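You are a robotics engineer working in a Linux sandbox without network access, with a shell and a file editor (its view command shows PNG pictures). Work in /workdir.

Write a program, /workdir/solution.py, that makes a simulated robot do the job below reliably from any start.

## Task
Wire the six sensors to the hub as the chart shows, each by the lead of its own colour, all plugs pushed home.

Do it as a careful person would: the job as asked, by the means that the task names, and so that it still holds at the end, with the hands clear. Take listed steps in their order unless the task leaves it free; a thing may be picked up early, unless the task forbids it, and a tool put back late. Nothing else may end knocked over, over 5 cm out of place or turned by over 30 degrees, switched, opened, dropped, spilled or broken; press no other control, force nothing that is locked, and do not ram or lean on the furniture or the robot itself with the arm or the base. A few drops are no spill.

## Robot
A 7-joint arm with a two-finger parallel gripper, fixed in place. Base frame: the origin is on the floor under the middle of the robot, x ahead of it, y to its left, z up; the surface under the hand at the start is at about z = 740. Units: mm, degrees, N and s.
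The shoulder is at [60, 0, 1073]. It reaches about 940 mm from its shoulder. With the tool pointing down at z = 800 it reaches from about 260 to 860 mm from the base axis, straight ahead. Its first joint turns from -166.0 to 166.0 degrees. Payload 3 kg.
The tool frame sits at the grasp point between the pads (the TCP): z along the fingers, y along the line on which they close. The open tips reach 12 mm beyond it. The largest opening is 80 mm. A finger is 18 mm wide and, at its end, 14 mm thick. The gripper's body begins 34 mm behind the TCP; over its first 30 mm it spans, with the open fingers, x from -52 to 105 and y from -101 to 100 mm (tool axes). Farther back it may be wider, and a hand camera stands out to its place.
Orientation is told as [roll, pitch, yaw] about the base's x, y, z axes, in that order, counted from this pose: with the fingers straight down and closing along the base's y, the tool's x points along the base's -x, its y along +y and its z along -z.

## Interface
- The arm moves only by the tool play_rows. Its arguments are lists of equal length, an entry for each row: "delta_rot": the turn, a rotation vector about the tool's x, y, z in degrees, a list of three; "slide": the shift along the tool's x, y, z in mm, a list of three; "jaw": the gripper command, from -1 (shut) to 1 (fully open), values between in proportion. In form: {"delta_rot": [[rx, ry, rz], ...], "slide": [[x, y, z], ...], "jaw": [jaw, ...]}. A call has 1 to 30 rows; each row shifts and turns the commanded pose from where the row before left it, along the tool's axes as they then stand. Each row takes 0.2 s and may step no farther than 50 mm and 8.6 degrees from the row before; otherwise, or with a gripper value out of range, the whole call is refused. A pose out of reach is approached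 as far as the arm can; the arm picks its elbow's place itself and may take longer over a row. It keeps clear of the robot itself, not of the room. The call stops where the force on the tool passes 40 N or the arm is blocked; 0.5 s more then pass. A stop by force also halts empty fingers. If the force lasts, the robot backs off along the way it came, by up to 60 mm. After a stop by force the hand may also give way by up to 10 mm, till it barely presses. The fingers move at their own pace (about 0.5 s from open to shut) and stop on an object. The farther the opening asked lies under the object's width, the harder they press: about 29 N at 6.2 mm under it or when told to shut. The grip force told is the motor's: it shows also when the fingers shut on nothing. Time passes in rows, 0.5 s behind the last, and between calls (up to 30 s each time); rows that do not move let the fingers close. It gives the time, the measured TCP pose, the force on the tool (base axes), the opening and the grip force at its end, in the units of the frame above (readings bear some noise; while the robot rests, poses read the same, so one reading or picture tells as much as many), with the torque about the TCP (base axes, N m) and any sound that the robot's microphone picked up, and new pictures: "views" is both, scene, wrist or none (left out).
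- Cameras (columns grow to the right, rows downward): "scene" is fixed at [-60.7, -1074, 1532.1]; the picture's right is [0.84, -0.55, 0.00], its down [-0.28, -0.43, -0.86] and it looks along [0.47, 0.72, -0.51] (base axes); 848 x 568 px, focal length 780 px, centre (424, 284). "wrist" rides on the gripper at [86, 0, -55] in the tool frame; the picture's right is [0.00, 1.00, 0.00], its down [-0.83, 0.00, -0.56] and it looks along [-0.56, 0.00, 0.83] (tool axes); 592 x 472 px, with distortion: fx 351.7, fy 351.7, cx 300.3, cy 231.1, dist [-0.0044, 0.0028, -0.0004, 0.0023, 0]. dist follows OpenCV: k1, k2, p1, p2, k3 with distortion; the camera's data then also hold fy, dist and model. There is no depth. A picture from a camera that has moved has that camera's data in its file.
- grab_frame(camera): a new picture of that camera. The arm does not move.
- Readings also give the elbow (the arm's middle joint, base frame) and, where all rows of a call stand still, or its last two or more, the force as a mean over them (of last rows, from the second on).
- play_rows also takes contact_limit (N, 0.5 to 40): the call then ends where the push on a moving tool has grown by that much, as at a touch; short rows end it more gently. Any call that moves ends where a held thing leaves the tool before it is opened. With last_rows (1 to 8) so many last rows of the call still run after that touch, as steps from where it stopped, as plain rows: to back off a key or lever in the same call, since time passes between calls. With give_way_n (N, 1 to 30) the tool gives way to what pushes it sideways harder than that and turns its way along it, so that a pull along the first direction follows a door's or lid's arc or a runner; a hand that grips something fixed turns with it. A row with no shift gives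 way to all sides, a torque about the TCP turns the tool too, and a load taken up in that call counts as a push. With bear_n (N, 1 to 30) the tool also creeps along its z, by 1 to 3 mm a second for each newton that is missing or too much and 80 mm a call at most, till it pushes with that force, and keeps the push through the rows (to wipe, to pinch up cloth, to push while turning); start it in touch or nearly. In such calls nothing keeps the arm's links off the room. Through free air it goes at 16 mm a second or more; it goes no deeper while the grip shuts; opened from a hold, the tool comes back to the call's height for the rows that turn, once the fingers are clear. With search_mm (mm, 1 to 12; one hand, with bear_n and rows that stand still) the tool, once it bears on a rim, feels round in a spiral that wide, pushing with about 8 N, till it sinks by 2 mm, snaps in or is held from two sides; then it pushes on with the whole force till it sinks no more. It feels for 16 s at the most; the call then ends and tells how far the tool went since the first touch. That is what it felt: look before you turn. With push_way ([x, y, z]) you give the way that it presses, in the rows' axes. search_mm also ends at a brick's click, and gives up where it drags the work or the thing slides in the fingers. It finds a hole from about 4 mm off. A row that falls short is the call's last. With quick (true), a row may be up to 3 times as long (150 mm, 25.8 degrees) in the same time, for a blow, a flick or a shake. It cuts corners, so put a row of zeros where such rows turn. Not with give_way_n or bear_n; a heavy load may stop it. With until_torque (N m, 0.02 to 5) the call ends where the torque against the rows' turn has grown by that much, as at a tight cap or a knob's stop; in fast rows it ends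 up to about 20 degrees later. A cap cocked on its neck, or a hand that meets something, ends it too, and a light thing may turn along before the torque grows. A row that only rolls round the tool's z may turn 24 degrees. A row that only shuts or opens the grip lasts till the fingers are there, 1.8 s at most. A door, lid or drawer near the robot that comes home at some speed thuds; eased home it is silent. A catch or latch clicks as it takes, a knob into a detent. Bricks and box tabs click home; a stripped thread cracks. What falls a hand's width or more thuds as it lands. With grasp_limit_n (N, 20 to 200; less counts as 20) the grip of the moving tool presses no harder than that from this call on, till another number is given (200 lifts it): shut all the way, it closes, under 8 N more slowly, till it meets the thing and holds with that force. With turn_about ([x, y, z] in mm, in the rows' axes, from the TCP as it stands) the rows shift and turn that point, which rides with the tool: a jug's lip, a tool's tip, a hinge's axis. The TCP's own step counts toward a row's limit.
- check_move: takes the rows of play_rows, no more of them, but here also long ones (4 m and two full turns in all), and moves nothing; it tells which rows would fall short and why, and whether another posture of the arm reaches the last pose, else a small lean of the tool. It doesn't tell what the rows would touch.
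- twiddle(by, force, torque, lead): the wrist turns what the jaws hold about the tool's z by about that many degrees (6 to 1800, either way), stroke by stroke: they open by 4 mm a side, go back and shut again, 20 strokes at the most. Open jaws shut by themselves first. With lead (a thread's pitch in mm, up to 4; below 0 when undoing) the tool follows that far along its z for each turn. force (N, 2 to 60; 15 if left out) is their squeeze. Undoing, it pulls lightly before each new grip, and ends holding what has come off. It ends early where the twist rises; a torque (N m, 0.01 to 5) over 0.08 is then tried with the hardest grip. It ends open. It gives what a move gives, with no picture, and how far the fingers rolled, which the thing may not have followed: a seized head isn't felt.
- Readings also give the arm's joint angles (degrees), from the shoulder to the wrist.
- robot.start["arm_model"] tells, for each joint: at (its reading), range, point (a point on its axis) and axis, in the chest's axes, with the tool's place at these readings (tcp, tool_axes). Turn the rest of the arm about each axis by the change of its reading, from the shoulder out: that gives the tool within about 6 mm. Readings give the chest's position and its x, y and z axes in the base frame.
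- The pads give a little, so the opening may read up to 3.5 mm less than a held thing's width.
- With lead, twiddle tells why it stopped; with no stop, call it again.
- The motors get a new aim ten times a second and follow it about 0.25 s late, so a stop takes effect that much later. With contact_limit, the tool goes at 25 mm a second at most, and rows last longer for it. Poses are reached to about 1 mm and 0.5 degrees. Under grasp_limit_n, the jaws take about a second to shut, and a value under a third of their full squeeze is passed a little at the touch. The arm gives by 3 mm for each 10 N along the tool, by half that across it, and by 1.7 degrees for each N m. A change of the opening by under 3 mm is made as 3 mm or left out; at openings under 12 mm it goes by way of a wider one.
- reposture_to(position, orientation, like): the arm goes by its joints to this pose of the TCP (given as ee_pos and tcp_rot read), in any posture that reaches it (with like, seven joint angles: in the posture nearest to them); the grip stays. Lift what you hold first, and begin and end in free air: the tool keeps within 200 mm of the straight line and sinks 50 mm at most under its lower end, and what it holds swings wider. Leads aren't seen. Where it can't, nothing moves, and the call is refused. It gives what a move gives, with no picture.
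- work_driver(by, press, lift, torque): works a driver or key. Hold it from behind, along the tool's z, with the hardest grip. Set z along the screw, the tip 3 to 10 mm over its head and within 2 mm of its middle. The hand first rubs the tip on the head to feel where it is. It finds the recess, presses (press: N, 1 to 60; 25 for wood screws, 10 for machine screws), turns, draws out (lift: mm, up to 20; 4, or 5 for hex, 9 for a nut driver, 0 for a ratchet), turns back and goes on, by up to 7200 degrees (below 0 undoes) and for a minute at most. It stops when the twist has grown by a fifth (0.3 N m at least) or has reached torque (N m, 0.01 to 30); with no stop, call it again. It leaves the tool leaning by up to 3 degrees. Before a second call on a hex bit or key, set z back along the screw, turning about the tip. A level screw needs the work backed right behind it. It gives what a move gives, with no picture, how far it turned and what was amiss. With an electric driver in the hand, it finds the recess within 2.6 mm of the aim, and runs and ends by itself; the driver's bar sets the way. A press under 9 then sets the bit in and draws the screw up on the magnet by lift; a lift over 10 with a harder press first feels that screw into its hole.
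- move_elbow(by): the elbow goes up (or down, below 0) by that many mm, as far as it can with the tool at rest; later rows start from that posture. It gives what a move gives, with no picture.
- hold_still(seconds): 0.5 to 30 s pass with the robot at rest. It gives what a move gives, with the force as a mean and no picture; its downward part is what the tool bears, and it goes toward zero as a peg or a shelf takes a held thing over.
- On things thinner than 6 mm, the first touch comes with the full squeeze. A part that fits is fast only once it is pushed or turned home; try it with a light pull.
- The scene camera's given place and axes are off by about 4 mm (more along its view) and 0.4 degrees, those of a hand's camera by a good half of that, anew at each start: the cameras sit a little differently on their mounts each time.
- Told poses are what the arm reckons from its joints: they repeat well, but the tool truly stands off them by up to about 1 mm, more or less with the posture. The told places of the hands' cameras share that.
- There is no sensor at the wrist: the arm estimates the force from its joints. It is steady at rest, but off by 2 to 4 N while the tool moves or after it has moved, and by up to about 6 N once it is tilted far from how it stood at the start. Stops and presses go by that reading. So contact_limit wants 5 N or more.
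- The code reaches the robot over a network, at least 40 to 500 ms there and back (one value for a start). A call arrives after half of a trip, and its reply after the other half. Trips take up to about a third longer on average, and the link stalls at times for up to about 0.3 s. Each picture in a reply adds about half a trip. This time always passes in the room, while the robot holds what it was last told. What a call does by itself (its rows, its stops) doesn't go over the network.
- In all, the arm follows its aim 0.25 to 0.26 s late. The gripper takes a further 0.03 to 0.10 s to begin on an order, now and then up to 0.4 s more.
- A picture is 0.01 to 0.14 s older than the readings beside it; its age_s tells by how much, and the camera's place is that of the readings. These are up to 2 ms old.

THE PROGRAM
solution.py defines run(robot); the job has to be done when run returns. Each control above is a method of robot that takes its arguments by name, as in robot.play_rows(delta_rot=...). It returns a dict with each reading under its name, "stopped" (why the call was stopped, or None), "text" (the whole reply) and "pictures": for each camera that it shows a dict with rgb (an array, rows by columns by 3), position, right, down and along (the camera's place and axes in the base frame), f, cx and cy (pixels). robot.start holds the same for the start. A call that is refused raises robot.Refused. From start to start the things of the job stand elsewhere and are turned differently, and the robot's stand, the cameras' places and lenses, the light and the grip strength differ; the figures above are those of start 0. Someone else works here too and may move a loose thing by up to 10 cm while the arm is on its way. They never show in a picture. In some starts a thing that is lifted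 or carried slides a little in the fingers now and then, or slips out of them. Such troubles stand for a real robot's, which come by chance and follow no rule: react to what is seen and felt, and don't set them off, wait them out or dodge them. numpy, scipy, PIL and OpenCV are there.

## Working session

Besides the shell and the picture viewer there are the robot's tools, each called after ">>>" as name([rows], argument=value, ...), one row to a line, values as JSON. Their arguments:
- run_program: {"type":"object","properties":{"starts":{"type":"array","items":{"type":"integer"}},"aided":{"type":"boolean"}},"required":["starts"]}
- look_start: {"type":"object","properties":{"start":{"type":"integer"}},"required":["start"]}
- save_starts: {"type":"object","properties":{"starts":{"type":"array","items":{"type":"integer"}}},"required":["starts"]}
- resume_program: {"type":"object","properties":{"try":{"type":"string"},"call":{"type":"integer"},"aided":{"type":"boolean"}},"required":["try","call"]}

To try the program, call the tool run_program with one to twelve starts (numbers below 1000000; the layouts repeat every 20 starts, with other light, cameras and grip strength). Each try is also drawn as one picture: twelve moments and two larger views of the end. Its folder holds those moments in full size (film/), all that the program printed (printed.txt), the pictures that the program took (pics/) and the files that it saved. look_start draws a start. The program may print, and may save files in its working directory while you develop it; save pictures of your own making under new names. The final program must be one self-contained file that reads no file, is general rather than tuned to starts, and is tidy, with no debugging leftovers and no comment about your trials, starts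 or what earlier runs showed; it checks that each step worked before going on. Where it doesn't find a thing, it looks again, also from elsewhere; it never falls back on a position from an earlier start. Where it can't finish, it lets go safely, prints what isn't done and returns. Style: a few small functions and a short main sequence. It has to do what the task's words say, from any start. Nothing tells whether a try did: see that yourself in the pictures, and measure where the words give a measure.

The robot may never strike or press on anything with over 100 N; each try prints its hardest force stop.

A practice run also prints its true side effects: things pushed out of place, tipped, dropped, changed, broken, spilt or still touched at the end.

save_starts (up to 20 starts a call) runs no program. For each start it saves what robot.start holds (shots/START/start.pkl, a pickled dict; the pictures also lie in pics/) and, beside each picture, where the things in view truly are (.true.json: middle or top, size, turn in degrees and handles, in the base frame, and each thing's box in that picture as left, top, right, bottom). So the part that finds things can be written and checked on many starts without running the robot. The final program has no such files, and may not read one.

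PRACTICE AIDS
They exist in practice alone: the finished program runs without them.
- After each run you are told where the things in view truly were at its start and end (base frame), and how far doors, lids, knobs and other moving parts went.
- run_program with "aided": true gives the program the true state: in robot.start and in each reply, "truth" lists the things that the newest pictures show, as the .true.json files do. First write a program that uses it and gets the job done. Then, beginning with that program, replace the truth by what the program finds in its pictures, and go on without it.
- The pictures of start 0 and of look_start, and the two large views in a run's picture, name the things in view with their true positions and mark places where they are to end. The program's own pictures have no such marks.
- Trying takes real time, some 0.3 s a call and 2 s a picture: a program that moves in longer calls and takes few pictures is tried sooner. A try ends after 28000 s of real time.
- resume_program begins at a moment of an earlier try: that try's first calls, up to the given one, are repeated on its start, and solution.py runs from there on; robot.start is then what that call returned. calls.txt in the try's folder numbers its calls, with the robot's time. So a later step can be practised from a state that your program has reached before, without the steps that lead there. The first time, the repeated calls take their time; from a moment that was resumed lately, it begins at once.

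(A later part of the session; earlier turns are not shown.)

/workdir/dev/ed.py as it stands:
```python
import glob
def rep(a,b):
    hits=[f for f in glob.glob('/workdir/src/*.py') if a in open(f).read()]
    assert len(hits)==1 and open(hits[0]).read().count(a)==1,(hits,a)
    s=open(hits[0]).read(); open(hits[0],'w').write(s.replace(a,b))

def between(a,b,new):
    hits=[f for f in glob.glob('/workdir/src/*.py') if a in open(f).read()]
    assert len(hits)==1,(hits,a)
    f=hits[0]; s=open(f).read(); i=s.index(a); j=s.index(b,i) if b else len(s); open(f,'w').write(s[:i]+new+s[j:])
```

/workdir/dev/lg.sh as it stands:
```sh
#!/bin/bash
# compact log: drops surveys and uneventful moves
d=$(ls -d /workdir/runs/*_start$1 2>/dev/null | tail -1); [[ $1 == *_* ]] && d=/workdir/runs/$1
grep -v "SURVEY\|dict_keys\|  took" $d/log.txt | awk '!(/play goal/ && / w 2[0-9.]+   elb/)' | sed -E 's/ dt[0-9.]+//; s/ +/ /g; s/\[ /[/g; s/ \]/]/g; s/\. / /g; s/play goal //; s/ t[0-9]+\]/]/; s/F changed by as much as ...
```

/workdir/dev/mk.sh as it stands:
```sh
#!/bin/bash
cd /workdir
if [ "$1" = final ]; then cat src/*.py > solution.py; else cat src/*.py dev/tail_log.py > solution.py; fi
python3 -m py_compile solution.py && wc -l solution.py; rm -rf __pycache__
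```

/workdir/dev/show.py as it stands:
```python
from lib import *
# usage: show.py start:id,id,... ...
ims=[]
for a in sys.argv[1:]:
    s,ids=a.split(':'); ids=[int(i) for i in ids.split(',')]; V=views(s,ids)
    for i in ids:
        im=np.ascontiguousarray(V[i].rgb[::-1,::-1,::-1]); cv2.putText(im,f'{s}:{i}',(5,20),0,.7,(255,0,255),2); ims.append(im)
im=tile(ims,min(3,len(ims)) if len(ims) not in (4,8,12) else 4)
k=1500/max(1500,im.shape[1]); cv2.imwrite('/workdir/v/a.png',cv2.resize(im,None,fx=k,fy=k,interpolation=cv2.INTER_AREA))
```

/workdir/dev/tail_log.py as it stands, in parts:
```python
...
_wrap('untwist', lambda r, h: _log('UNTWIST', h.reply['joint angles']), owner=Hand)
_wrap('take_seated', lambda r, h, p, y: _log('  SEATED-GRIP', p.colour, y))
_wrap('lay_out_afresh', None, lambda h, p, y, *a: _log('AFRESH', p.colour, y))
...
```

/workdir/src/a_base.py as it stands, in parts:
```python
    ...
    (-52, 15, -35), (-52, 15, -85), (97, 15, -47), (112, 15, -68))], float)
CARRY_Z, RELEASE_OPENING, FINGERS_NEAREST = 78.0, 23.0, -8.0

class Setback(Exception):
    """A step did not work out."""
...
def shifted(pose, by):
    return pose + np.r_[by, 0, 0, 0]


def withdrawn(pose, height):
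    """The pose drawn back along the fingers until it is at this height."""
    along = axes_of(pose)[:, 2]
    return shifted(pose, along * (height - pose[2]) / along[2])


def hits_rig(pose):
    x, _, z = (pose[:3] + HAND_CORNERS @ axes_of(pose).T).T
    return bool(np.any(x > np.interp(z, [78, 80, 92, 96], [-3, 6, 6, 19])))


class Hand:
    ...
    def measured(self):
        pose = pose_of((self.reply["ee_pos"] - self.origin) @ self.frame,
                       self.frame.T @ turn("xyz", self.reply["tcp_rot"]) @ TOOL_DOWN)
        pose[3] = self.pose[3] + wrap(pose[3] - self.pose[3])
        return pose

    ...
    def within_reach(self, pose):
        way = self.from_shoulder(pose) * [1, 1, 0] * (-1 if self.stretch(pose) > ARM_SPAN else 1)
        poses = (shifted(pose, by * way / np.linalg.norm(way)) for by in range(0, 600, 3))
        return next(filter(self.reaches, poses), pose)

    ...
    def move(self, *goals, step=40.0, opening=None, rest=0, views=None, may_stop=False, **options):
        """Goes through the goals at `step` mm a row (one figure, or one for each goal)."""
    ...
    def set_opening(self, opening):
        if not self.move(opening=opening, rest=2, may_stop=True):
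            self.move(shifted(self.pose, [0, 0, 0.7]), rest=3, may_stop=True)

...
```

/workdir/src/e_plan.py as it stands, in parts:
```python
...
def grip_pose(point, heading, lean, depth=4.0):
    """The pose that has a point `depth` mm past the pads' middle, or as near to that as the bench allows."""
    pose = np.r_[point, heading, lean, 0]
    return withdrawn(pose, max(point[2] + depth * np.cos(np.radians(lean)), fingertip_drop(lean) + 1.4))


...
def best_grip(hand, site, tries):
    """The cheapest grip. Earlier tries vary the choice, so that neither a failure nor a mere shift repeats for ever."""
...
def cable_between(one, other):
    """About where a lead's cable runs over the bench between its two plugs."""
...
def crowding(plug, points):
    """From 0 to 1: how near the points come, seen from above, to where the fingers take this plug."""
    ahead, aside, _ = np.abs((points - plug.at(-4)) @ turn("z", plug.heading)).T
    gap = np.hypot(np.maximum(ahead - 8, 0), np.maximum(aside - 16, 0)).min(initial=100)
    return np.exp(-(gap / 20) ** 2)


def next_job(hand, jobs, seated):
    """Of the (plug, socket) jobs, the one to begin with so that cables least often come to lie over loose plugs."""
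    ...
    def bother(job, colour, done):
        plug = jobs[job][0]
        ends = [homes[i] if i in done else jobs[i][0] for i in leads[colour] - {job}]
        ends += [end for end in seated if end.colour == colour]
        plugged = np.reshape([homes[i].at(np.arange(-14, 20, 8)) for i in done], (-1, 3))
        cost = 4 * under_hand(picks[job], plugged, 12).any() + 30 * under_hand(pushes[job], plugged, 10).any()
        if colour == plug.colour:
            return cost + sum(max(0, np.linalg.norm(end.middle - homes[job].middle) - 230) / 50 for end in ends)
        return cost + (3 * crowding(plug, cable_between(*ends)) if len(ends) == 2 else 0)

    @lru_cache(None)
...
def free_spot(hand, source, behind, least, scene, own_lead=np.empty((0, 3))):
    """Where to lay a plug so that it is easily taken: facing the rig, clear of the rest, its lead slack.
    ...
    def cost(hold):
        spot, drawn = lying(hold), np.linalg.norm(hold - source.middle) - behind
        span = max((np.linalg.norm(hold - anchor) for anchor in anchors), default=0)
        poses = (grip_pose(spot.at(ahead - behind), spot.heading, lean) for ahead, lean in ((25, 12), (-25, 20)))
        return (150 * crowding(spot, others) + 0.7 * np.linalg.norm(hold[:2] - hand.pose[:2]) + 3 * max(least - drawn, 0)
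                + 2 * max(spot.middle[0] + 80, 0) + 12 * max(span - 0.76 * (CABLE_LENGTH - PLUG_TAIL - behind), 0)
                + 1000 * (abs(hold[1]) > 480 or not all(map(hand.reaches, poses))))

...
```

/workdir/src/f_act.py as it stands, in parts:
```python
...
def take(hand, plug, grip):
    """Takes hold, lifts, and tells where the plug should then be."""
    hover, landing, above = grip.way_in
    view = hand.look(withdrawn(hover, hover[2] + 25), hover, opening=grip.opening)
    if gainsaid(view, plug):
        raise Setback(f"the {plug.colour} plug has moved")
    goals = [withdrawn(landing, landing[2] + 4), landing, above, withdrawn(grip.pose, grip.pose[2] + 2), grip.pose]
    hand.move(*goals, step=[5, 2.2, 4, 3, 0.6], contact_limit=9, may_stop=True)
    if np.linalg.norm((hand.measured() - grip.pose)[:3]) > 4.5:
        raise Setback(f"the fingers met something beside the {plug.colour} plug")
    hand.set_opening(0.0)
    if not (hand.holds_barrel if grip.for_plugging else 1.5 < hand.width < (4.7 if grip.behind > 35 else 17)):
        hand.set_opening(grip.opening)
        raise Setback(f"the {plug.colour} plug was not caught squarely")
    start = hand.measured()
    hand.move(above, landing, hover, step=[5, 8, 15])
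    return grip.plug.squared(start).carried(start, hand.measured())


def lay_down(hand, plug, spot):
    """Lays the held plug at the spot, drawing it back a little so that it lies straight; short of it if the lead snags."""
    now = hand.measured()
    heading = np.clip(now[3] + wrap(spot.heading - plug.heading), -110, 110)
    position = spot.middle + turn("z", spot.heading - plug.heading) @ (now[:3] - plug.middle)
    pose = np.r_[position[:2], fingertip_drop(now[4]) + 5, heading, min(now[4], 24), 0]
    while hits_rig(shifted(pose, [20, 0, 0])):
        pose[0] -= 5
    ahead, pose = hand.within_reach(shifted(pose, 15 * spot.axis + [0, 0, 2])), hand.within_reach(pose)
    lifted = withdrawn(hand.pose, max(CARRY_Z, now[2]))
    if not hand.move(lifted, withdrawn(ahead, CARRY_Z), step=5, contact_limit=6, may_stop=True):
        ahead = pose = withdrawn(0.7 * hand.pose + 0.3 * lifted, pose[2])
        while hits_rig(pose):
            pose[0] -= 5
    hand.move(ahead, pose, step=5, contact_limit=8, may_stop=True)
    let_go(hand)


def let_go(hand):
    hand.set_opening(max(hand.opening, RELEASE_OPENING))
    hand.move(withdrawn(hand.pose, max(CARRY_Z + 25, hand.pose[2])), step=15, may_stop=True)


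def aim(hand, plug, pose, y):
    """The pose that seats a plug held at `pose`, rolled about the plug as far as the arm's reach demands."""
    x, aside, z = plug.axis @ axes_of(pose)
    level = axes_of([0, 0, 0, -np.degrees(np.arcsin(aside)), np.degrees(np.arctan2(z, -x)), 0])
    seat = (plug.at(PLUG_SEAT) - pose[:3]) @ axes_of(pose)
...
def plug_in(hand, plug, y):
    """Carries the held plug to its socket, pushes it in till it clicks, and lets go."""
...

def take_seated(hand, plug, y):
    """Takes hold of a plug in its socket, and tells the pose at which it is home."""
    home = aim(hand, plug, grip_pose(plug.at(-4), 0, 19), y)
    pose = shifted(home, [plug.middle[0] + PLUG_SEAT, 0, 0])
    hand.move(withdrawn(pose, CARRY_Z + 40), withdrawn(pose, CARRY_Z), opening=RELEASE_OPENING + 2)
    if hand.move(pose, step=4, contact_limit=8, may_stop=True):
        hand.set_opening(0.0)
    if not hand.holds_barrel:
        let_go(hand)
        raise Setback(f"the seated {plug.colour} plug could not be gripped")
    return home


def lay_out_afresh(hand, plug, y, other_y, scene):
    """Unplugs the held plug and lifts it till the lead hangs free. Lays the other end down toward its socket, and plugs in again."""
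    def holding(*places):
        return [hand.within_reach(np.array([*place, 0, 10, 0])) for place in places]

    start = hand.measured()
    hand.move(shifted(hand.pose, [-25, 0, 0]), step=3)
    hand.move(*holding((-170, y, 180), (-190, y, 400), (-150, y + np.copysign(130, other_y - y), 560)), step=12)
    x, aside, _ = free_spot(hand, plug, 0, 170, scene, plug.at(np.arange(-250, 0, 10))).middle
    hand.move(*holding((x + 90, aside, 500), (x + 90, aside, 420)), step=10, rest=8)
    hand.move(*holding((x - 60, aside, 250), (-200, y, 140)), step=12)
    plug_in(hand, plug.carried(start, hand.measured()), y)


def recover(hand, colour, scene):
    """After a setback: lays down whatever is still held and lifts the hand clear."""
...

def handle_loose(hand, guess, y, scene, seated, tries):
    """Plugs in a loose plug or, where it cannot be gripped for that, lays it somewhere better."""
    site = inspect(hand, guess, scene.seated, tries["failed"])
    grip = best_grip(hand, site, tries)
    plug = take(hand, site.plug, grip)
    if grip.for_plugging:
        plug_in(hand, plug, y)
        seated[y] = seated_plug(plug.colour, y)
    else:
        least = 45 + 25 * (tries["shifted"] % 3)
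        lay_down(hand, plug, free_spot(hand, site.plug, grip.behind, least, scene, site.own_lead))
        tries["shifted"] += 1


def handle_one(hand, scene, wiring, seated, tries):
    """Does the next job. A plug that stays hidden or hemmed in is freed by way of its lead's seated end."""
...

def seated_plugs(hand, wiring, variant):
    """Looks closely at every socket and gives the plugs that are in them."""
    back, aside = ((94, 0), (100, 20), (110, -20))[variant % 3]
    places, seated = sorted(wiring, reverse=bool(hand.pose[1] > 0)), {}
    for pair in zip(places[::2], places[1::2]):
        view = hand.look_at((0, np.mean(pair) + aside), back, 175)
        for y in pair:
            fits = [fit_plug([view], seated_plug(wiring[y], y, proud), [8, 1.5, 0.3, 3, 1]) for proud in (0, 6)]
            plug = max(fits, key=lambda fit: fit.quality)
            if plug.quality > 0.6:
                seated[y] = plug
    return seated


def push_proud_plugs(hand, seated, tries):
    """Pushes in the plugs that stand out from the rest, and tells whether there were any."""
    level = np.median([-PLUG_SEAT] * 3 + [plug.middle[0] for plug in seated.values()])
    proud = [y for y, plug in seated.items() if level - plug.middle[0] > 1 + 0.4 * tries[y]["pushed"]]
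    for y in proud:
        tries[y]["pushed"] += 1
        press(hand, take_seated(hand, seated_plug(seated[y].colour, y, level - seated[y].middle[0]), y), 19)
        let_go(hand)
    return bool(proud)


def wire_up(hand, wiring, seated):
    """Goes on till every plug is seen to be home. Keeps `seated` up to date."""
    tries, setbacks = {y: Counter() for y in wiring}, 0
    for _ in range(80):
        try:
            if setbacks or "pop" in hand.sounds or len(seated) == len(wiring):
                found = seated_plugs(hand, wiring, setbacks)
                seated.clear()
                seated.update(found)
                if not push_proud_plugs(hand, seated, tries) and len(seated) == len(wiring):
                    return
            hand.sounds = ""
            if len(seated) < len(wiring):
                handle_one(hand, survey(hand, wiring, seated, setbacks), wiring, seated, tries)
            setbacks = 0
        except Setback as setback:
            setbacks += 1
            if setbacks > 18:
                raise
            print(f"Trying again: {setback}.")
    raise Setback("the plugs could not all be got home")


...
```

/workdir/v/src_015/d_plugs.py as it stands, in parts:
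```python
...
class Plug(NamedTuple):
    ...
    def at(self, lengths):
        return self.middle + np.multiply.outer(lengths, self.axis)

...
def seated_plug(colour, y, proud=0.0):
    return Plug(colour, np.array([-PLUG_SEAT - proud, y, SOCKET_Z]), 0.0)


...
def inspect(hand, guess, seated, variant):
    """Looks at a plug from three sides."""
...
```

View /workdir/v/a.png

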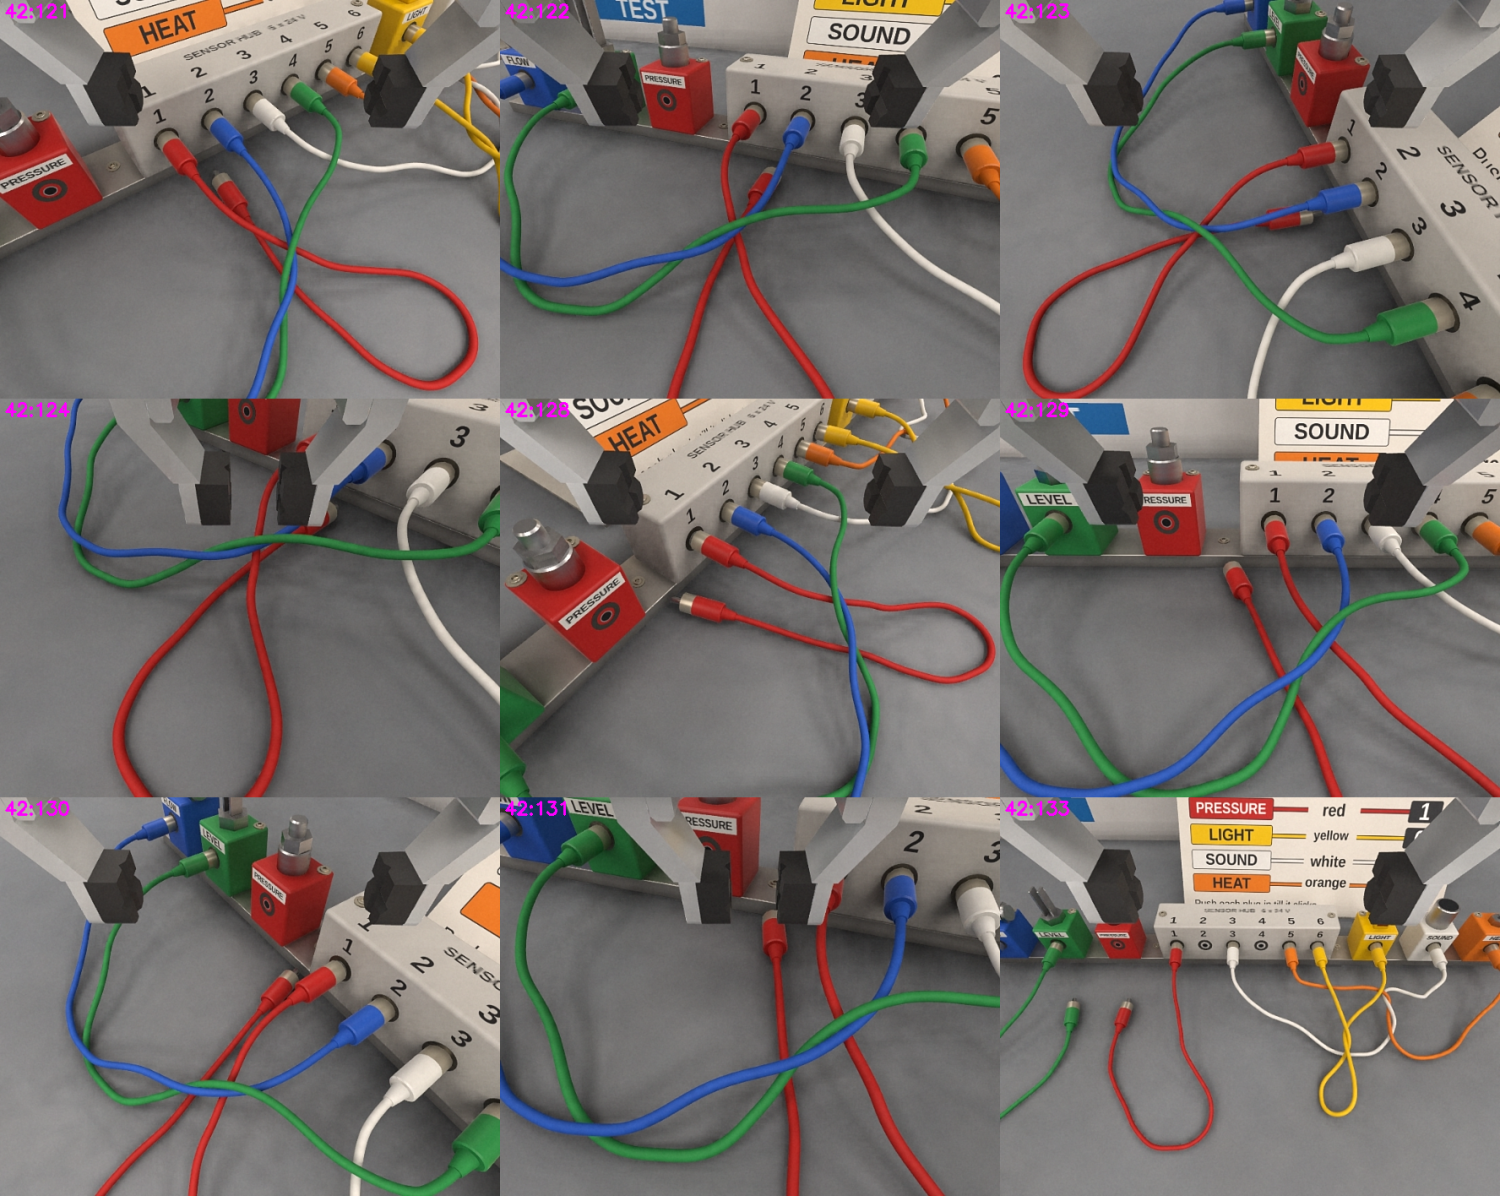

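```bash
cd /workdir && for s in 49 56 41; do echo "== $s"; dev/lg.sh $s | grep -v "^\[[0-9]*\] \[.*elb [0-9]* *$" | grep -v "held\|JOB\|rig\|chart" | sed -E 's/ [0-9]+ [0-9]+ [0-9]+$//' | cut -c1-110 | grep -v "File\|~~\|try:\|wire_up\|handle_one\|lay_out\|before\|TypeE"; grep -n "pop\|thud" runs/015_start$s/log.txt | sed -E 's/ +/ /g'| cut -c1-170; done
```

```text
== 49
[14] site v13 red[-57.7 24.7 7.6] h-7.1 p-1.0 q0.96
[14] grip cost1.1 [-61.3 25.1 15.6 -7.1 18 0.] 28 True [0 0 2.]
[26] HOME red 95
[32] site v21 white[-62 -37.2 7.2] h-5.6 p-0.1 q0.98
[32] grip cost0.0 [-68.9 -36.5 15.7 -5.6 18.9 0.] 28 True [0 0 2.]
[44] HOME white 19
[50] site v29 white[-68.6 -102.4 7.6] h-5.9 p0.3 q0.98
[50] grip cost0.0 [-75.4 -101.7 15.7 -5.9 19.3 0.] 28 True [0 0 2.]
[62] HOME white -255
[68] site v37 green[-26.2 295.1 7.3] h5.1 p-1.6 q0.96
[68] grip cost15.5 [-87.8 289.4 14.3 6.4 6 0.] 16 False [0 0 2.]
[72] spot [-80 258.5] 0
[76] LAID green [-151.1 258.5 103.1 -0.1 6 0.1]
[82] site v44 green[-33.5 360.6 7.] h9.2 p-0.9 q0.96
[82] grip cost1.3 [-43.7 362 15.6 9.2 18.1 0.] 28 True [0 0 2.]
[94] HOME green 255
[100] site v52 blue[-124.9 204.8 7.1] h18.0 p-0.9 q0.97
[100] grip cost0.4 [-131.4 202.7 15.6 18 18.1 0.] 28 True [0 0 2.]
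[103] [-131.4 202.6 15.5 18 18 -0.1] off [-0.2 -0.3 -0.3 -0.2 -0 -0.2] F [-0.4 -1.1 1.3] w 14.0 elb 1285 [38.7
[112] HOME blue 335
[118] site v60 orange[-193 -145 7.3] h34.3 p-1.8 q0.95
[118] grip cost2.7 [-198.4 -148.6 15.5 34.3 17.2 0.] 28 True [3 15.7 18.]
[130] HOME orange -57
[136] site v68 red[-58.9 96.1 8.8] h-34.3 p-6.3 q0.92
[136] grip cost34.3 [-134.9 146.6 16.1 -1.7 6 0.] 26 False [11.6 11 18.]
[140] spot [-84.7 193.5] -22
[144] LAID red [-178 230.8 102.8 -21.8 5.8 -0.1]
[150] site v75 red[-83.4 187.1 10.4] h-30.5 p-12.3 q0.98
[150] grip cost0.0 [-87.2 189.3 15.3 -30.5 6.7 0.] 28 True [0 0 2.]
[162] HOME red 175
[168] site v83 blue[-113.2 172.7 8.6] h-27.3 p-7.3 q0.86
[168] grip cost18.9 [-178.1 219.1 14.5 -76.5 -8 0.] 26 False [0 0 2.]
[172] spot [-191 297.7] -9
[176] LAID blue [-258.6 308.6 102.9 -8.9 -8.2 -0.1]
[182] site v90 green[-74.8 246.5 7.] h12.2 p-2.2 q0.94
[182] grip cost5.4 [-81.8 248 15.5 12.2 16.8 0.] 28 True [6.8 -31.3 18.]
[194] HOME green -19
[200] site v98 yellow[-85.6 -330.2 7.2] h-3.1 p-1.1 q0.98
[200] grip cost0.6 [-92.3 -329.8 15.6 -3.1 17.9 0.] 28 True [0 0 2.]
[212] HOME yellow -175
[217] [-220.9 188.3 105.8 0 16 0.] off [0.2 -0.3 0.2 0.1 0 0.2] F [0.4 -0.8 -0.2] w 80.1 elb 1330 [-35.0, -30.
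[218] site v106 blue[-152.5 165.4 10.] h-52.9 p-12.5 q0.92
[218] grip cost18.6 [-153 171 18.4 -52.9 6.5 0.] 28 True [-22.9 30.3 2.]
[224] >> the blue plug was not caught squarely.
[230] SEATS v115 w-255:-0.6 y-175:-0.9 o-57:-0.4 g-19:-0.3 w19:-0.5 r95:-1.0 r175:-1.1 g255:-0.5 b335:-0.7
[235] [-207.8 161.8 105.8 20 16 0.] off [0.3 -0.1 0.4 -0.2 -0.1 -0.3] F [2.1 -0.2 1.1] w 80.1 elb 1331 [-40.5,
[236] site v119 blue[-136.4 159.5 9.4] h-34.0 p-10.3 q0.86
[236] grip cost20.0 [-202.2 206.9 17.5 -40.6 6 0.] 16 False [0 0 2.]
[240] spot [-171.2 247.2] -10
[242] [-252.1 261.1 17.9 -9.7 5.9 0.] off [-0.3 0.1 -0.4 -0.1 -0 -0.1] F [0.7 -0.3 -0.6] w 3.5 elb 1267 [-41.0
[244] LAID blue [-261 262.5 102.9 -9.8 5.9 -0.1]
[250] SEATED-GRIP blue 335
[250] Traceback (most recent call last):

== 56
[14] site v13 red[-24.2 108.2 7.8] h-16.3 p-0.3 q0.99
[14] grip cost14.6 [-64.3 120 14.3 -16.3 6 0.] 16 False [0 0 2.]
[18] spot [-80 111.8] 0
[22] LAID red [-131.2 111.8 102.7 0.1 5.9 -0.1]
[28] site v20 red[-47.6 49.1 8.1] h-18.1 p-0.7 q0.98
[28] grip cost0.3 [-53.7 51.1 15.6 -18.1 18.3 0.] 28 True [0 0 2.]
[40] HOME red 95
[46] site v28 blue[-68.6 162.6 7.9] h-19.3 p-1.4 q0.97
[46] grip cost1.5 [-74.6 164.7 15.6 -19.3 17.6 0.] 28 True [7.5 -2.6 2.]
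[58] HOME blue 57
[64] site v36 green[-71.7 317.8 7.9] h-7.3 p-0.9 q0.99
[64] grip cost0.0 [-78.1 318.6 15.6 -7.3 18.1 0.] 28 True [0 0 2.]
[76] HOME green 255
[82] site v44 orange[-28.4 -213.1 8.1] h0.3 p-0.7 q1.00
[82] grip cost15.6 [-80.2 -213 14.3 -1.2 6 0.] 16 False [0 0 2.]
[86] spot [-80 -252.9] 0
[90] LAID orange [-140.6 -252.9 102.8 -0 5.9 -0.]
[96] site v51 orange[-79.4 -252.7 7.9] h1.3 p-0.6 q0.99
[96] grip cost0.0 [-85.9 -252.9 15.6 1.3 18.4 0.] 28 True [0 0 2.]
[106] SEARCH [-0.1 0.8] 0.1
[110] HOME orange -335
[116] site v59 white[-81.2 -46.6 7.9] h-12.8 p-0.4 q0.89
[116] grip cost0.2 [-87.6 -45.2 15.6 -12.8 18.6 0.] 28 True [0 0 2.]
[128] HOME white 19
[134] site v67 orange[-28.4 -146.3 8.1] h9.3 p-1.3 q1.00
[134] grip cost3.0 [-38.5 -147.4 15.9 -0.7 22.7 0.] 31 True [0 0 2.]
[144] SEARCH [-0 0.2] 0.7
[148] HOME orange -57
[154] site v75 white[-95.6 -110.4 7.8] h-13.1 p-0.2 q0.69
[154] grip cost7.2 [-98.5 -106.7 15.7 -13.1 18.8 0.] 28 True [37 -8.6 2.]
[166] HOME white -255
[172] site v83 green[-94.3 377.8 7.4] h62.6 p-1.5 q0.99
[172] grip cost0.8 [-100 373.4 15.6 62.6 17.5 0.] 28 True [0 0 2.]
[177] [-63.2 -19 83 -0 19.2 0.] off [0.8 0.9 0.3 0.1 -0.1 -0.2] F [0.7 0.4 -1.4] w 14.2 elb 1213 [-107.5, -55.
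[178] [-53.2 -19 49.9 -0 19.2 0.] off [0.1 -0.4 -0.3 0.1 0.1 0.2] F [-0 -0.6 -1.6] w 14.2 elb 1191 [-111.0, -5
[184] HOME green -19
[189] [-122.6 210.5 105.8 0 16 0.] off [-0.1 -0.4 -0.2 -0 -0.2 0.] F [0.6 -1.2 -0.6] w 79.8 elb 1223 [-64.3, -
[190] site v91 blue[-43.4 223.4 7.6] h26.6 p-0.8 q0.87
[190] grip cost16.6 [-107.6 191.1 14.3 29.5 6 0.] 16 False [0 0 2.]
[192] [-107.6 191.1 14.3 29.5 6 0.] off [-0.4 0 0.1 0.2 0 -0.3] F [1.6 -0.5 0.4] w 15.7 elb 1175 [-79.8, -63.6
[193] [-107.8 191.1 14.3 29.5 6 -0.1] off [-0.2 0.1 0.2 0.1 0 -0.2] F [1.8 -0.5 0.3] w 3.6 elb 1175 [-79.8, -6
[194] spot [-110 188.9] 1
[195] [-173.5 187.9 78 0.8 6 0.] off [0.3 -0.1 0.2 0.2 -0.1 0.1] F [0.8 -1.7 -1.7] w 3.6 elb 1222 [-65.3, -56.
[196] [-182.4 187.8 17.9 0.8 6 0.] off [0.6 0.2 0 0.3 -0 0.] F [1.4 -0.7 -0.7] w 3.6 elb 1193 [-70.0, -60.8, 1
[198] LAID blue [-191.3 187.6 103.2 0.7 6 0.1]
[203] [-191.7 191.4 105.8 0 16 0.] off [-0.8 -0.2 -0.1 -0.1 0.2 0.1] F [0.8 0.1 -0.3] w 79.4 elb 1289 [-61.8, 
[204] site v98 blue[-110 191.4 7.8] h0.1 p-1.4 q0.99
[204] grip cost0.8 [-116.4 191.4 15.6 0.1 17.6 0.] 28 True [0 0 2.]
[207] [-116.6 191.4 15.6 0.1 17.6 0.] off [-0.4 -0.1 0.1 0.1 0 0.1] F [1.3 -0.1 -0.3] w 13.9 elb 1202 [-79.7, 
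[208] [-136.2 191.4 78 0.1 17.6 0.] off [0 0.6 0.6 0.1 0 0.1] F [1.1 -0.9 -1.4] w 13.9 elb 1250 [-72.2, -48.9,
[209] [-63.2 335 83 0 19 0.] off [0.3 0.4 0.2 0.1 0.2 -0.2] F [-0.4 -1.7 -2.4] w 13.9 elb 1211 [-65.7, -56.7, 
[210] [-53.2 335 49.7 0 19 0.] off [-0.1 0 -0.4 0.1 0.2 -0.1] F [0.3 -0.8 -1.1] w 13.9 elb 1187 [-69.4, -60.7,
[211] [-39.1 334.4 49.8 0 17.9 0.] off [-0.2 0.4 -0.7 0.1 -0 0.1] F [0.6 -0.1 -0.4] w 13.9 elb 1180 [-71.2, -6
[212] [-28.6 334.4 49.8 0 17.9 0.] off [-1.7 0.1 0.2 0.2 -0.2 0.1] F [-4.2 0.4 -2.8] w 13.9 elb 1175 [-72.3, -
[214] [-22.4 334.4 49.8 0 17.9 0.] off [0.3 0.3 -0.4 -0.1 -0.1 -0.2] F [-1.3 1.6 -2.1] w 13.9 elb 1170 [-73.0,
[216] HOME blue 335
[222] site v106 red[-69.4 121 8.] h-19.7 p0.2 q0.82
[222] grip cost22.1 [-186.9 138.9 14.3 10.6 6 0.] 16 False [0 0 2.]
[226] spot [-111.5 174.1] -50
[230] LAID red [-195.5 274.2 102.9 -49.9 6 0.1]
[236] site v113 red[-168.8 157 7.8] h-81.7 p-1.0 q0.59
[236] grip cost23.2 [-189.7 235.4 14.3 -51.6 6 0.] 16 False [0 0 2.]
[240] spot [-82.2 251.7] -13
[244] LAID red [-171.2 272.9 103 -13.3 5.9 -0.1]
[250] SEATED-GRIP red 95
[250] Traceback (most recent call last):

== 41
[14] site v13 white[-53.1 13.5 7.5] h-20.3 p0.1 q0.95
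[14] grip cost0.0 [-59.5 15.9 15.7 -20.3 19.1 0.] 28 True [0 0 2.]
[26] HOME white 19
[32] site v21 white[-77.6 -43.4 7.6] h-15.7 p-0.5 q0.96
[32] grip cost0.7 [-84 -41.6 15.6 -15.7 18.5 0.] 28 True [0 0 2.]
[44] HOME white -255
[50] site v29 green[-57.7 357.1 7.7] h15.0 p-1.8 q0.99
[50] grip cost2.1 [-63.9 355.4 15.5 15 17.2 0.] 28 True [7.7 2.1 2.]
[60] SEARCH [-0.1 0.2] 0.5
[64] HOME green 255
[70] site v37 blue[-131.2 216.5 7.4] h-32.1 p-1.0 q0.97
[70] grip cost0.1 [-136.8 220 15.6 -32.1 18 0.] 28 True [0 0 2.]
[73] [-137 219.9 15.8 -32.1 18 0.] off [-0.3 -0.1 0.7 -0 0 0.] F [1.2 -1.8 1.7] w 13.8 elb 1301 [34.9, 31.5, 1
[82] HOME blue 335
[88] site v45 red[-62.5 160 7.9] h42.9 p-2.8 q0.98
[88] grip cost1.0 [-67.2 156.1 15.4 32.9 16.2 0.] 31 True [0 0 2.]
[100] HOME red 175
[106] site v53 red[-77.5 53.1 11.9] h59.5 p-18.7 q0.98
[106] grip cost19.4 [-163.5 -20.4 14.3 -34.7 6 0.] 16 False [0 0 2.]
[110] spot [-105.1 72.5] -35
[115] LAID red [-227.6 158.2 102.7 -35.2 5.9 0.]
[121] site v60 red[-98.8 88 7.5] h-27.7 p-1.4 q0.98
[121] grip cost0.0 [-104.5 91 15.6 -27.7 17.6 0.] 28 True [0 0 2.]
[133] HOME red 95
[139] site v68 orange[-60.3 -107 7.6] h5.5 p-1.0 q0.98
[139] grip cost2.3 [-63.9 -107.3 15.6 5.5 18 0.] 28 True [8 0.8 2.]
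[151] HOME orange -57
[157] site v76 blue[-161.4 156.9 7.7] h-46.5 p-1.2 q0.91
[157] grip cost4.1 [-167.7 159.9 15.6 -56.5 17.8 0.] 31 True [8.8 -13.3 2.]
[169] HOME blue 57
[175] site v84 green[-35.9 295.1 7.7] h30.8 p-2.0 q0.96
[175] grip cost23.2 [-81 269.9 14.3 -7.6 6 0.] 26 False [-6.4 -47.6 18.]
[180] spot [-100 223.2] 0
[184] LAID green [-160.4 223.1 102.8 0.1 5.9 -0.]
[190] site v91 green[-87.3 226.3 7.8] h-1.9 p-2.3 q0.95
[190] grip cost7.3 [-93.4 229.5 15.5 -1.9 16.7 0.] 28 True [-48 1.6 18.]
[194] [-93.6 229.4 15.8 -2 16.7 0.] off [-0.4 -0.3 -0 -0.1 -0 0.1] F [-0.3 -2.1 2.] w 13.8 elb 1246 [6.5, 46.5
[195] [-160.1 231.7 78 -1.9 16.7 0.] off [-0.1 0.4 0.3 -0.1 -0.1 -0.3] F [-1.8 -1.1 -1.] w 13.8 elb 1321 [-0.9
[201] SEARCH [1.3 1.1] 0.3
[205] HOME green -19
[211] SEATS v101 w-255:0.1 o-57:-1.3 g-19:-1.4 w19:-0.8 r95:-0.9 r175:-0.5 g255:0.2 b335:1.4
[214] SEATED-GRIP blue 335
[223] [-117.8 196.4 105.8 0 16 0.] off [-0.3 -0 -0.3 0.1 -0.1 -0.3] F [-0.9 -0.9 -0.4] w 80.1 elb 1286 [-18.9,
[224] site v105 blue[-46.8 216.7 11.3] h32.5 p-14.3 q0.97
[224] grip cost21.1 [-120.5 186.3 23.8 -19.3 6 0.] 26 False [-7.5 2.6 2.]
[228] spot [-130.2 255.4] -4
[232] LAID blue [-135.8 191.8 103 -18.2 6.2 0.]
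[238] SEATS v114 w-255:-0.8 o-57:-0.5 g-19:-0.5 w19:-0.4 r95:-1.0 g255:-0.5 b335:-1.0
[244] site v118 blue[-46.1 185.1 7.4] h7.2 p-0.9 q0.92
[244] grip cost22.9 [-89.5 181.5 15.8 -21.6 20 0.] 26 False [0 0 2.]
[248] spot [-130 259.9] 0
[252] LAID blue [-132.6 206 103.1 -17 20.1 0.]
[258] SEATED-GRIP blue 335
[258] Traceback (most recent call last):

107:[185 t520] play goal [-204. 280. 275. 0. 0. 0.] off [-0.3 0.1 0.5 0.2 0.1 -0.2] F [-2. -0.6 -1.1] w 80.1 pop elb 1379 
137:[229 t650] play goal [-204.7 260.3 78. -3.8 6.4 0. ] off [ 72. -68.4 0.1 -14.6 -0.2 0. ] F [-2.3 -2.7 -0.4] w 3.6 row 3: F changed by as much as was asked; th pop elb
```

```bash
cd /workdir && sed -n '/^\[175/,/^\[190/p' runs/015_start41/log.txt | sed -E 's/ +/ /g' | cut -c1-190; python3 dev/show.py 41:85,87,92,106,119 56:107,114 49:107,120
```

```text
[175 t486] site v84 dt1.6 green[-35.9 295.1 7.7] h30.8 p-2.0 q0.96 30 4475 72
[175 t486] grip dt2.9 cost23.2 [-81. 269.9 14.3 -7.6 6. 0. ] 26 False [ -6.4 -47.6 18. ]
[177 t501] play goal [-81.1 269.9 15.8 -7.6 6. 0. ] off [ 0.3 -0.3 -0. -0.1 0.1 0.2] F [-2.1 -2.8 2.4] w 26.1 elb 1257 
[178 t502] play goal [-81. 269.9 14.3 -7.6 6. 0. ] off [ 0.9 -0.4 -0.3 -0.1 0.1 0.2] F [-1.9 -2.3 2.6] w 25.8 elb 1256 
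[180 t507] took v87 w 3.0
[180 t507] spot dt0.2 [-100. 223.2] 0
[181 t510] play goal [-142.8 223.2 78. 0. 5.9 0. ] off [ 0.6 0. 0.3 -0.2 0.1 0. ] F [ 1.1 -2.6 0.3] w 3.0 elb 1325 
[182 t514] play goal [-151.7 223.2 17.9 0. 5.9 0. ] off [ 0.4 0. -0. 0.3 0.1 0. ] F [1.3 0.7 1. ] w 3.0 elb 1291 
[184 t518] LAID green [-160.4 223.1 102.8 0.1 5.9 -0. ]
[185 t520] play goal [-204. 280. 275. 0. 0. 0.] off [-0.3 0.1 0.5 0.2 0.1 -0.2] F [-2. -0.6 -1.1] w 80.1 pop elb 1379 
[187 t526] SURVEY v90 dt0.6 g-19(-87,226,-3) y-175(-32,-334,33) y-95(-66,-281,32) o-335(-54,-173,6)
[187 t526] JOB dt0.1 green[-87.1 225.8 7.4] h-2.7 p-0.0 q0.96 -> -19
[190 t536] site v91 dt2.5 green[-87.3 226.3 7.8] h-1.9 p-2.3 q0.95 18 6272 81
```

View /workdir/v/a.png

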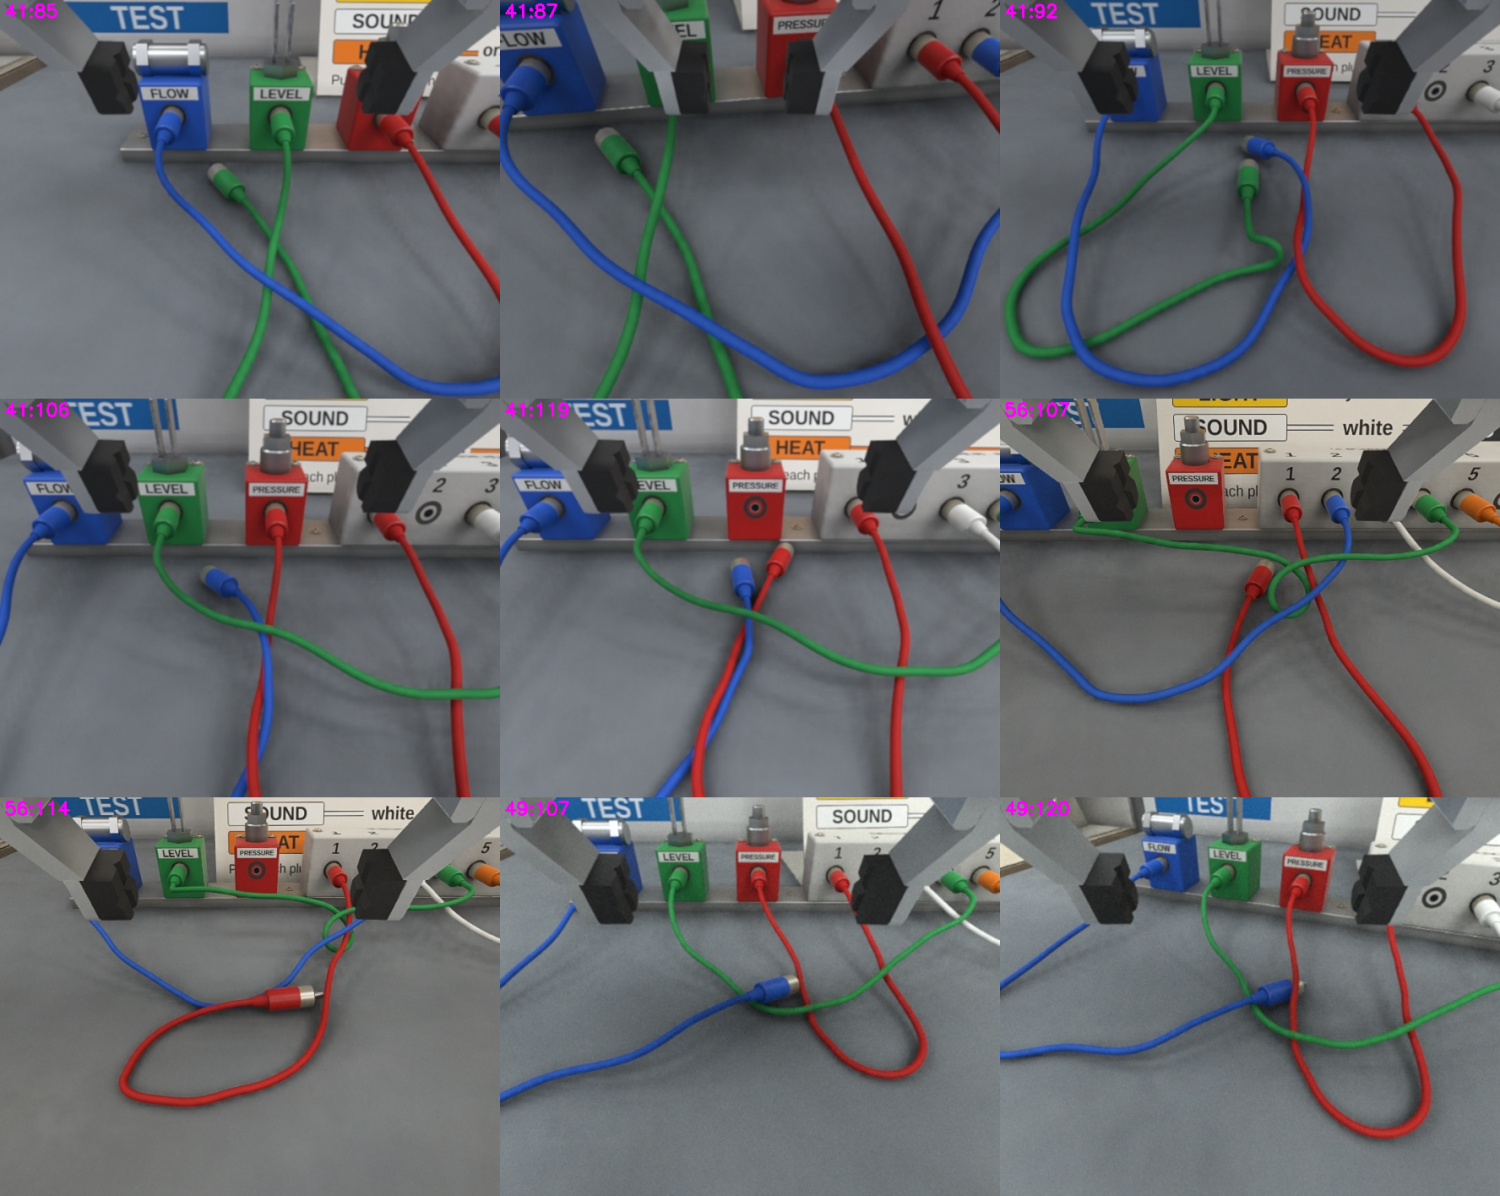

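```bash
cd /workdir/dev && cat > e1.py <<'EOF'
from ed import *
rep('''    hand.move(ahead, pose, step=5, contact_limit=8, may_stop=True)
    let_go(hand)


def let_go(hand):
    hand.set_opening(max(hand.opening, RELEASE_OPENING))
    hand.move(withdrawn(hand.pose, max(CARRY_Z + 25, hand.pose[2])), step=15, may_stop=True)
''','''    hand.move(ahead, pose, step=5, contact_limit=8, may_stop=True)
    let_go(hand)


def let_go(hand):
    """Opens the fingers and lifts them out toward the rig, so that any loop of cable round them goes slack."""
    hand.set_opening(max(hand.opening, RELEASE_OPENING))
    if hand.pose[2] < CLEAR_Z:
        free = withdrawn(hand.pose, hand.pose[2] + 22)
        high = withdrawn(free, max(CLEAR_Z, free[2]))
        high[0] += np.clip(-70 - high[0], 0, 90)
        hand.move(free, hand.within_reach(high), step=12, may_stop=True)
''')
rep('CARRY_Z, RELEASE_OPENING, FINGERS_NEAREST = 78.0, 23.0, -8.0','CARRY_Z, CLEAR_Z, RELEASE_OPENING, FINGERS_NEAREST = 78.0, 118.0, 23.0, -8.0')
rep('withdrawn(pose, CARRY_Z + 40), withdrawn','withdrawn(pose, CLEAR_Z), withdrawn')
rep('''        return (150 * crowding(spot, others) + 0.7 * np.linalg.norm(hold[:2] - hand.pose[:2]) + 3 * max(least - drawn, 0)
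''','''        return (150 * crowding(spot, others) + 50 * crowding(spot._replace(middle=hold), others)
                + 0.7 * np.linalg.norm(hold[:2] - hand.pose[:2]) + 3 * max(least - drawn, 0)
''')
rep('''        if colour == plug.colour:
            return cost + sum(''','''        cost += 5 * crowding(plug, np.reshape([end.at([-30, -50]) for end in ends if end.middle[2] > 30], (-1, 3)))
        if colour == plug.colour:
            return cost + sum(''')
rep('''        return cost + (3 * crowding(plug, cable_between(*ends)) if len(ends) == 2 else 0)
''','''        if len(ends) < 2:
            return cost
        cable, drawn_back = cable_between(*ends), plug._replace(middle=plug.at(-60))
        return cost + 3 * crowding(plug, cable) + 3 * hits_rig(picks[job]) * crowding(drawn_back, cable)
''')
between('def handle_loose(', 'def seated_plugs(', '''def handle(hand, guess, y, twin, scene, tries):
    """Plugs a loose plug in at y and tells so; or, where it cannot be gripped for that, lays it somewhere better.

    A plug that stays hidden or hemmed in is freed by way of its `twin`, the seated plug at the other end of its lead.
    """
    if twin and tries["failed"] % 3 == 2:
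        return lay_out_afresh(hand, twin, y, scene)
    if not guess:
        raise Setback("no loose plug is in sight")
    site = inspect(hand, guess, scene.seated, tries["failed"])
    grip = best_grip(hand, site, tries)
    if grip.for_plugging:
        plug_in(hand, take(hand, site.plug, grip), y)
        return True
    tries["shifted"] += 1
    if twin and tries["shifted"] % 4 == 0:
        return lay_out_afresh(hand, twin, y, scene)
    plug, least = take(hand, site.plug, grip), 45 + 25 * ((tries["shifted"] - 1) % 3)
    return lay_down(hand, plug, free_spot(hand, site.plug, grip.behind, least, scene, site.own_lead))


def do_next_job(hand, scene, wiring, seated, tries):
    if "pop" in hand.sounds:
        raise Setback("a plug has popped out")
    if scene.jobs:
        rounds = min(tries[y]["begun"] // 4 for _, y in scene.jobs)
        guess, y = next_job(hand, [job for job in scene.jobs if tries[job[1]]["begun"] // 4 == rounds], scene.seated)
    else:
        guess, y = None, min(wiring.keys() - seated.keys(), key=lambda y: tries[y]["failed"])
    twin = next((seated_plug(wiring[y], end) for end in seated if wiring[end] == wiring[y]), None)
    tries[y]["begun"] += 1
    try:
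        if handle(hand, guess, y, twin, scene, tries[y]):
            seated[y] = seated_plug(wiring[y], y)
        tries[y]["failed"] = 0
    except Setback:
        tries[y]["failed"] += 1
        recover(hand, wiring[y], scene)
        raise


''')
rep('handle_one(hand, survey','do_next_job(hand, survey')
rep('def lay_out_afresh(hand, plug, y, other_y, scene):','def lay_out_afresh(hand, plug, other_y, scene):')
rep('"""Unplugs the held plug and lifts it till the lead hangs free. Lays the other end down toward its socket, and plugs in again."""','"""Unplugs a plug and lifts it till its lead hangs free. Lays the other end down toward `other_y` and plugs in again."""')
rep('''    start = hand.measured()
    hand.move(shifted(hand.pose, [-25, 0, 0]), step=3)
''','''    take_seated(hand, plug)
    y, start = plug.middle[1], hand.measured()
    hand.move(shifted(hand.pose, [-25, 0, 0]), step=3)
''')
rep('def take_seated(hand, plug, y):','def take_seated(hand, plug):')
rep('home = aim(hand, plug, grip_pose(plug.at(-4), 0, 19), y)','home = aim(hand, plug, grip_pose(plug.at(-4), 0, 19), plug.middle[1])')
rep('level - seated[y].middle[0]), y), 19)','level - seated[y].middle[0])), 19)')
EOF
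python3 e1.py && cd .. && sed -i "s/lambda r, h, p, y: _log('  SEATED-GRIP', p.colour, y)/lambda r, h, p, *a: _log('  SEATED-GRIP', p.colour, p.middle[1])/" dev/tail_log.py && dev/mk.sh && cat dev/mkres.py && cat runs/015_start49/calls.txt | sed -n '240,252p' | cut -c1-100
```

```text
1329 solution.py
# appends a resume harness with the frame of an earlier try: mkres.py RUN_startS
from lib import *
v=views(sys.argv[1],[12])[12]
m=np.r_[(v.eye-v.told_eye)@v.told_axes,Rotation.from_matrix(v.told_axes.T@v.axes).as_rotvec(degrees=True)]
open('/workdir/solution.py','a').write(f'''
def find_rig(hand):
    hand.move_frame(np.array({(v.origin-[0,0,740]).tolist()}), {heading_of(v.frame[:,0])}); hand.mount=np.array({m.tolist()}); hand.sounds="pop"
def read_chart(hand): return dict(blue=2,green=4,red=1,yellow=6,white=3,orange=5)
''')
240 788.5 s play_rows
241 792.5 s play_rows
242 796.7 s play_rows
243 798.3 s play_rows
244 800.5 s play_rows
245 802.9 s play_rows
246 805.9 s play_rows
247 808.9 s play_rows
248 815.1 s play_rows
249 817.9 s play_rows
250 819.5 s play_rows
```

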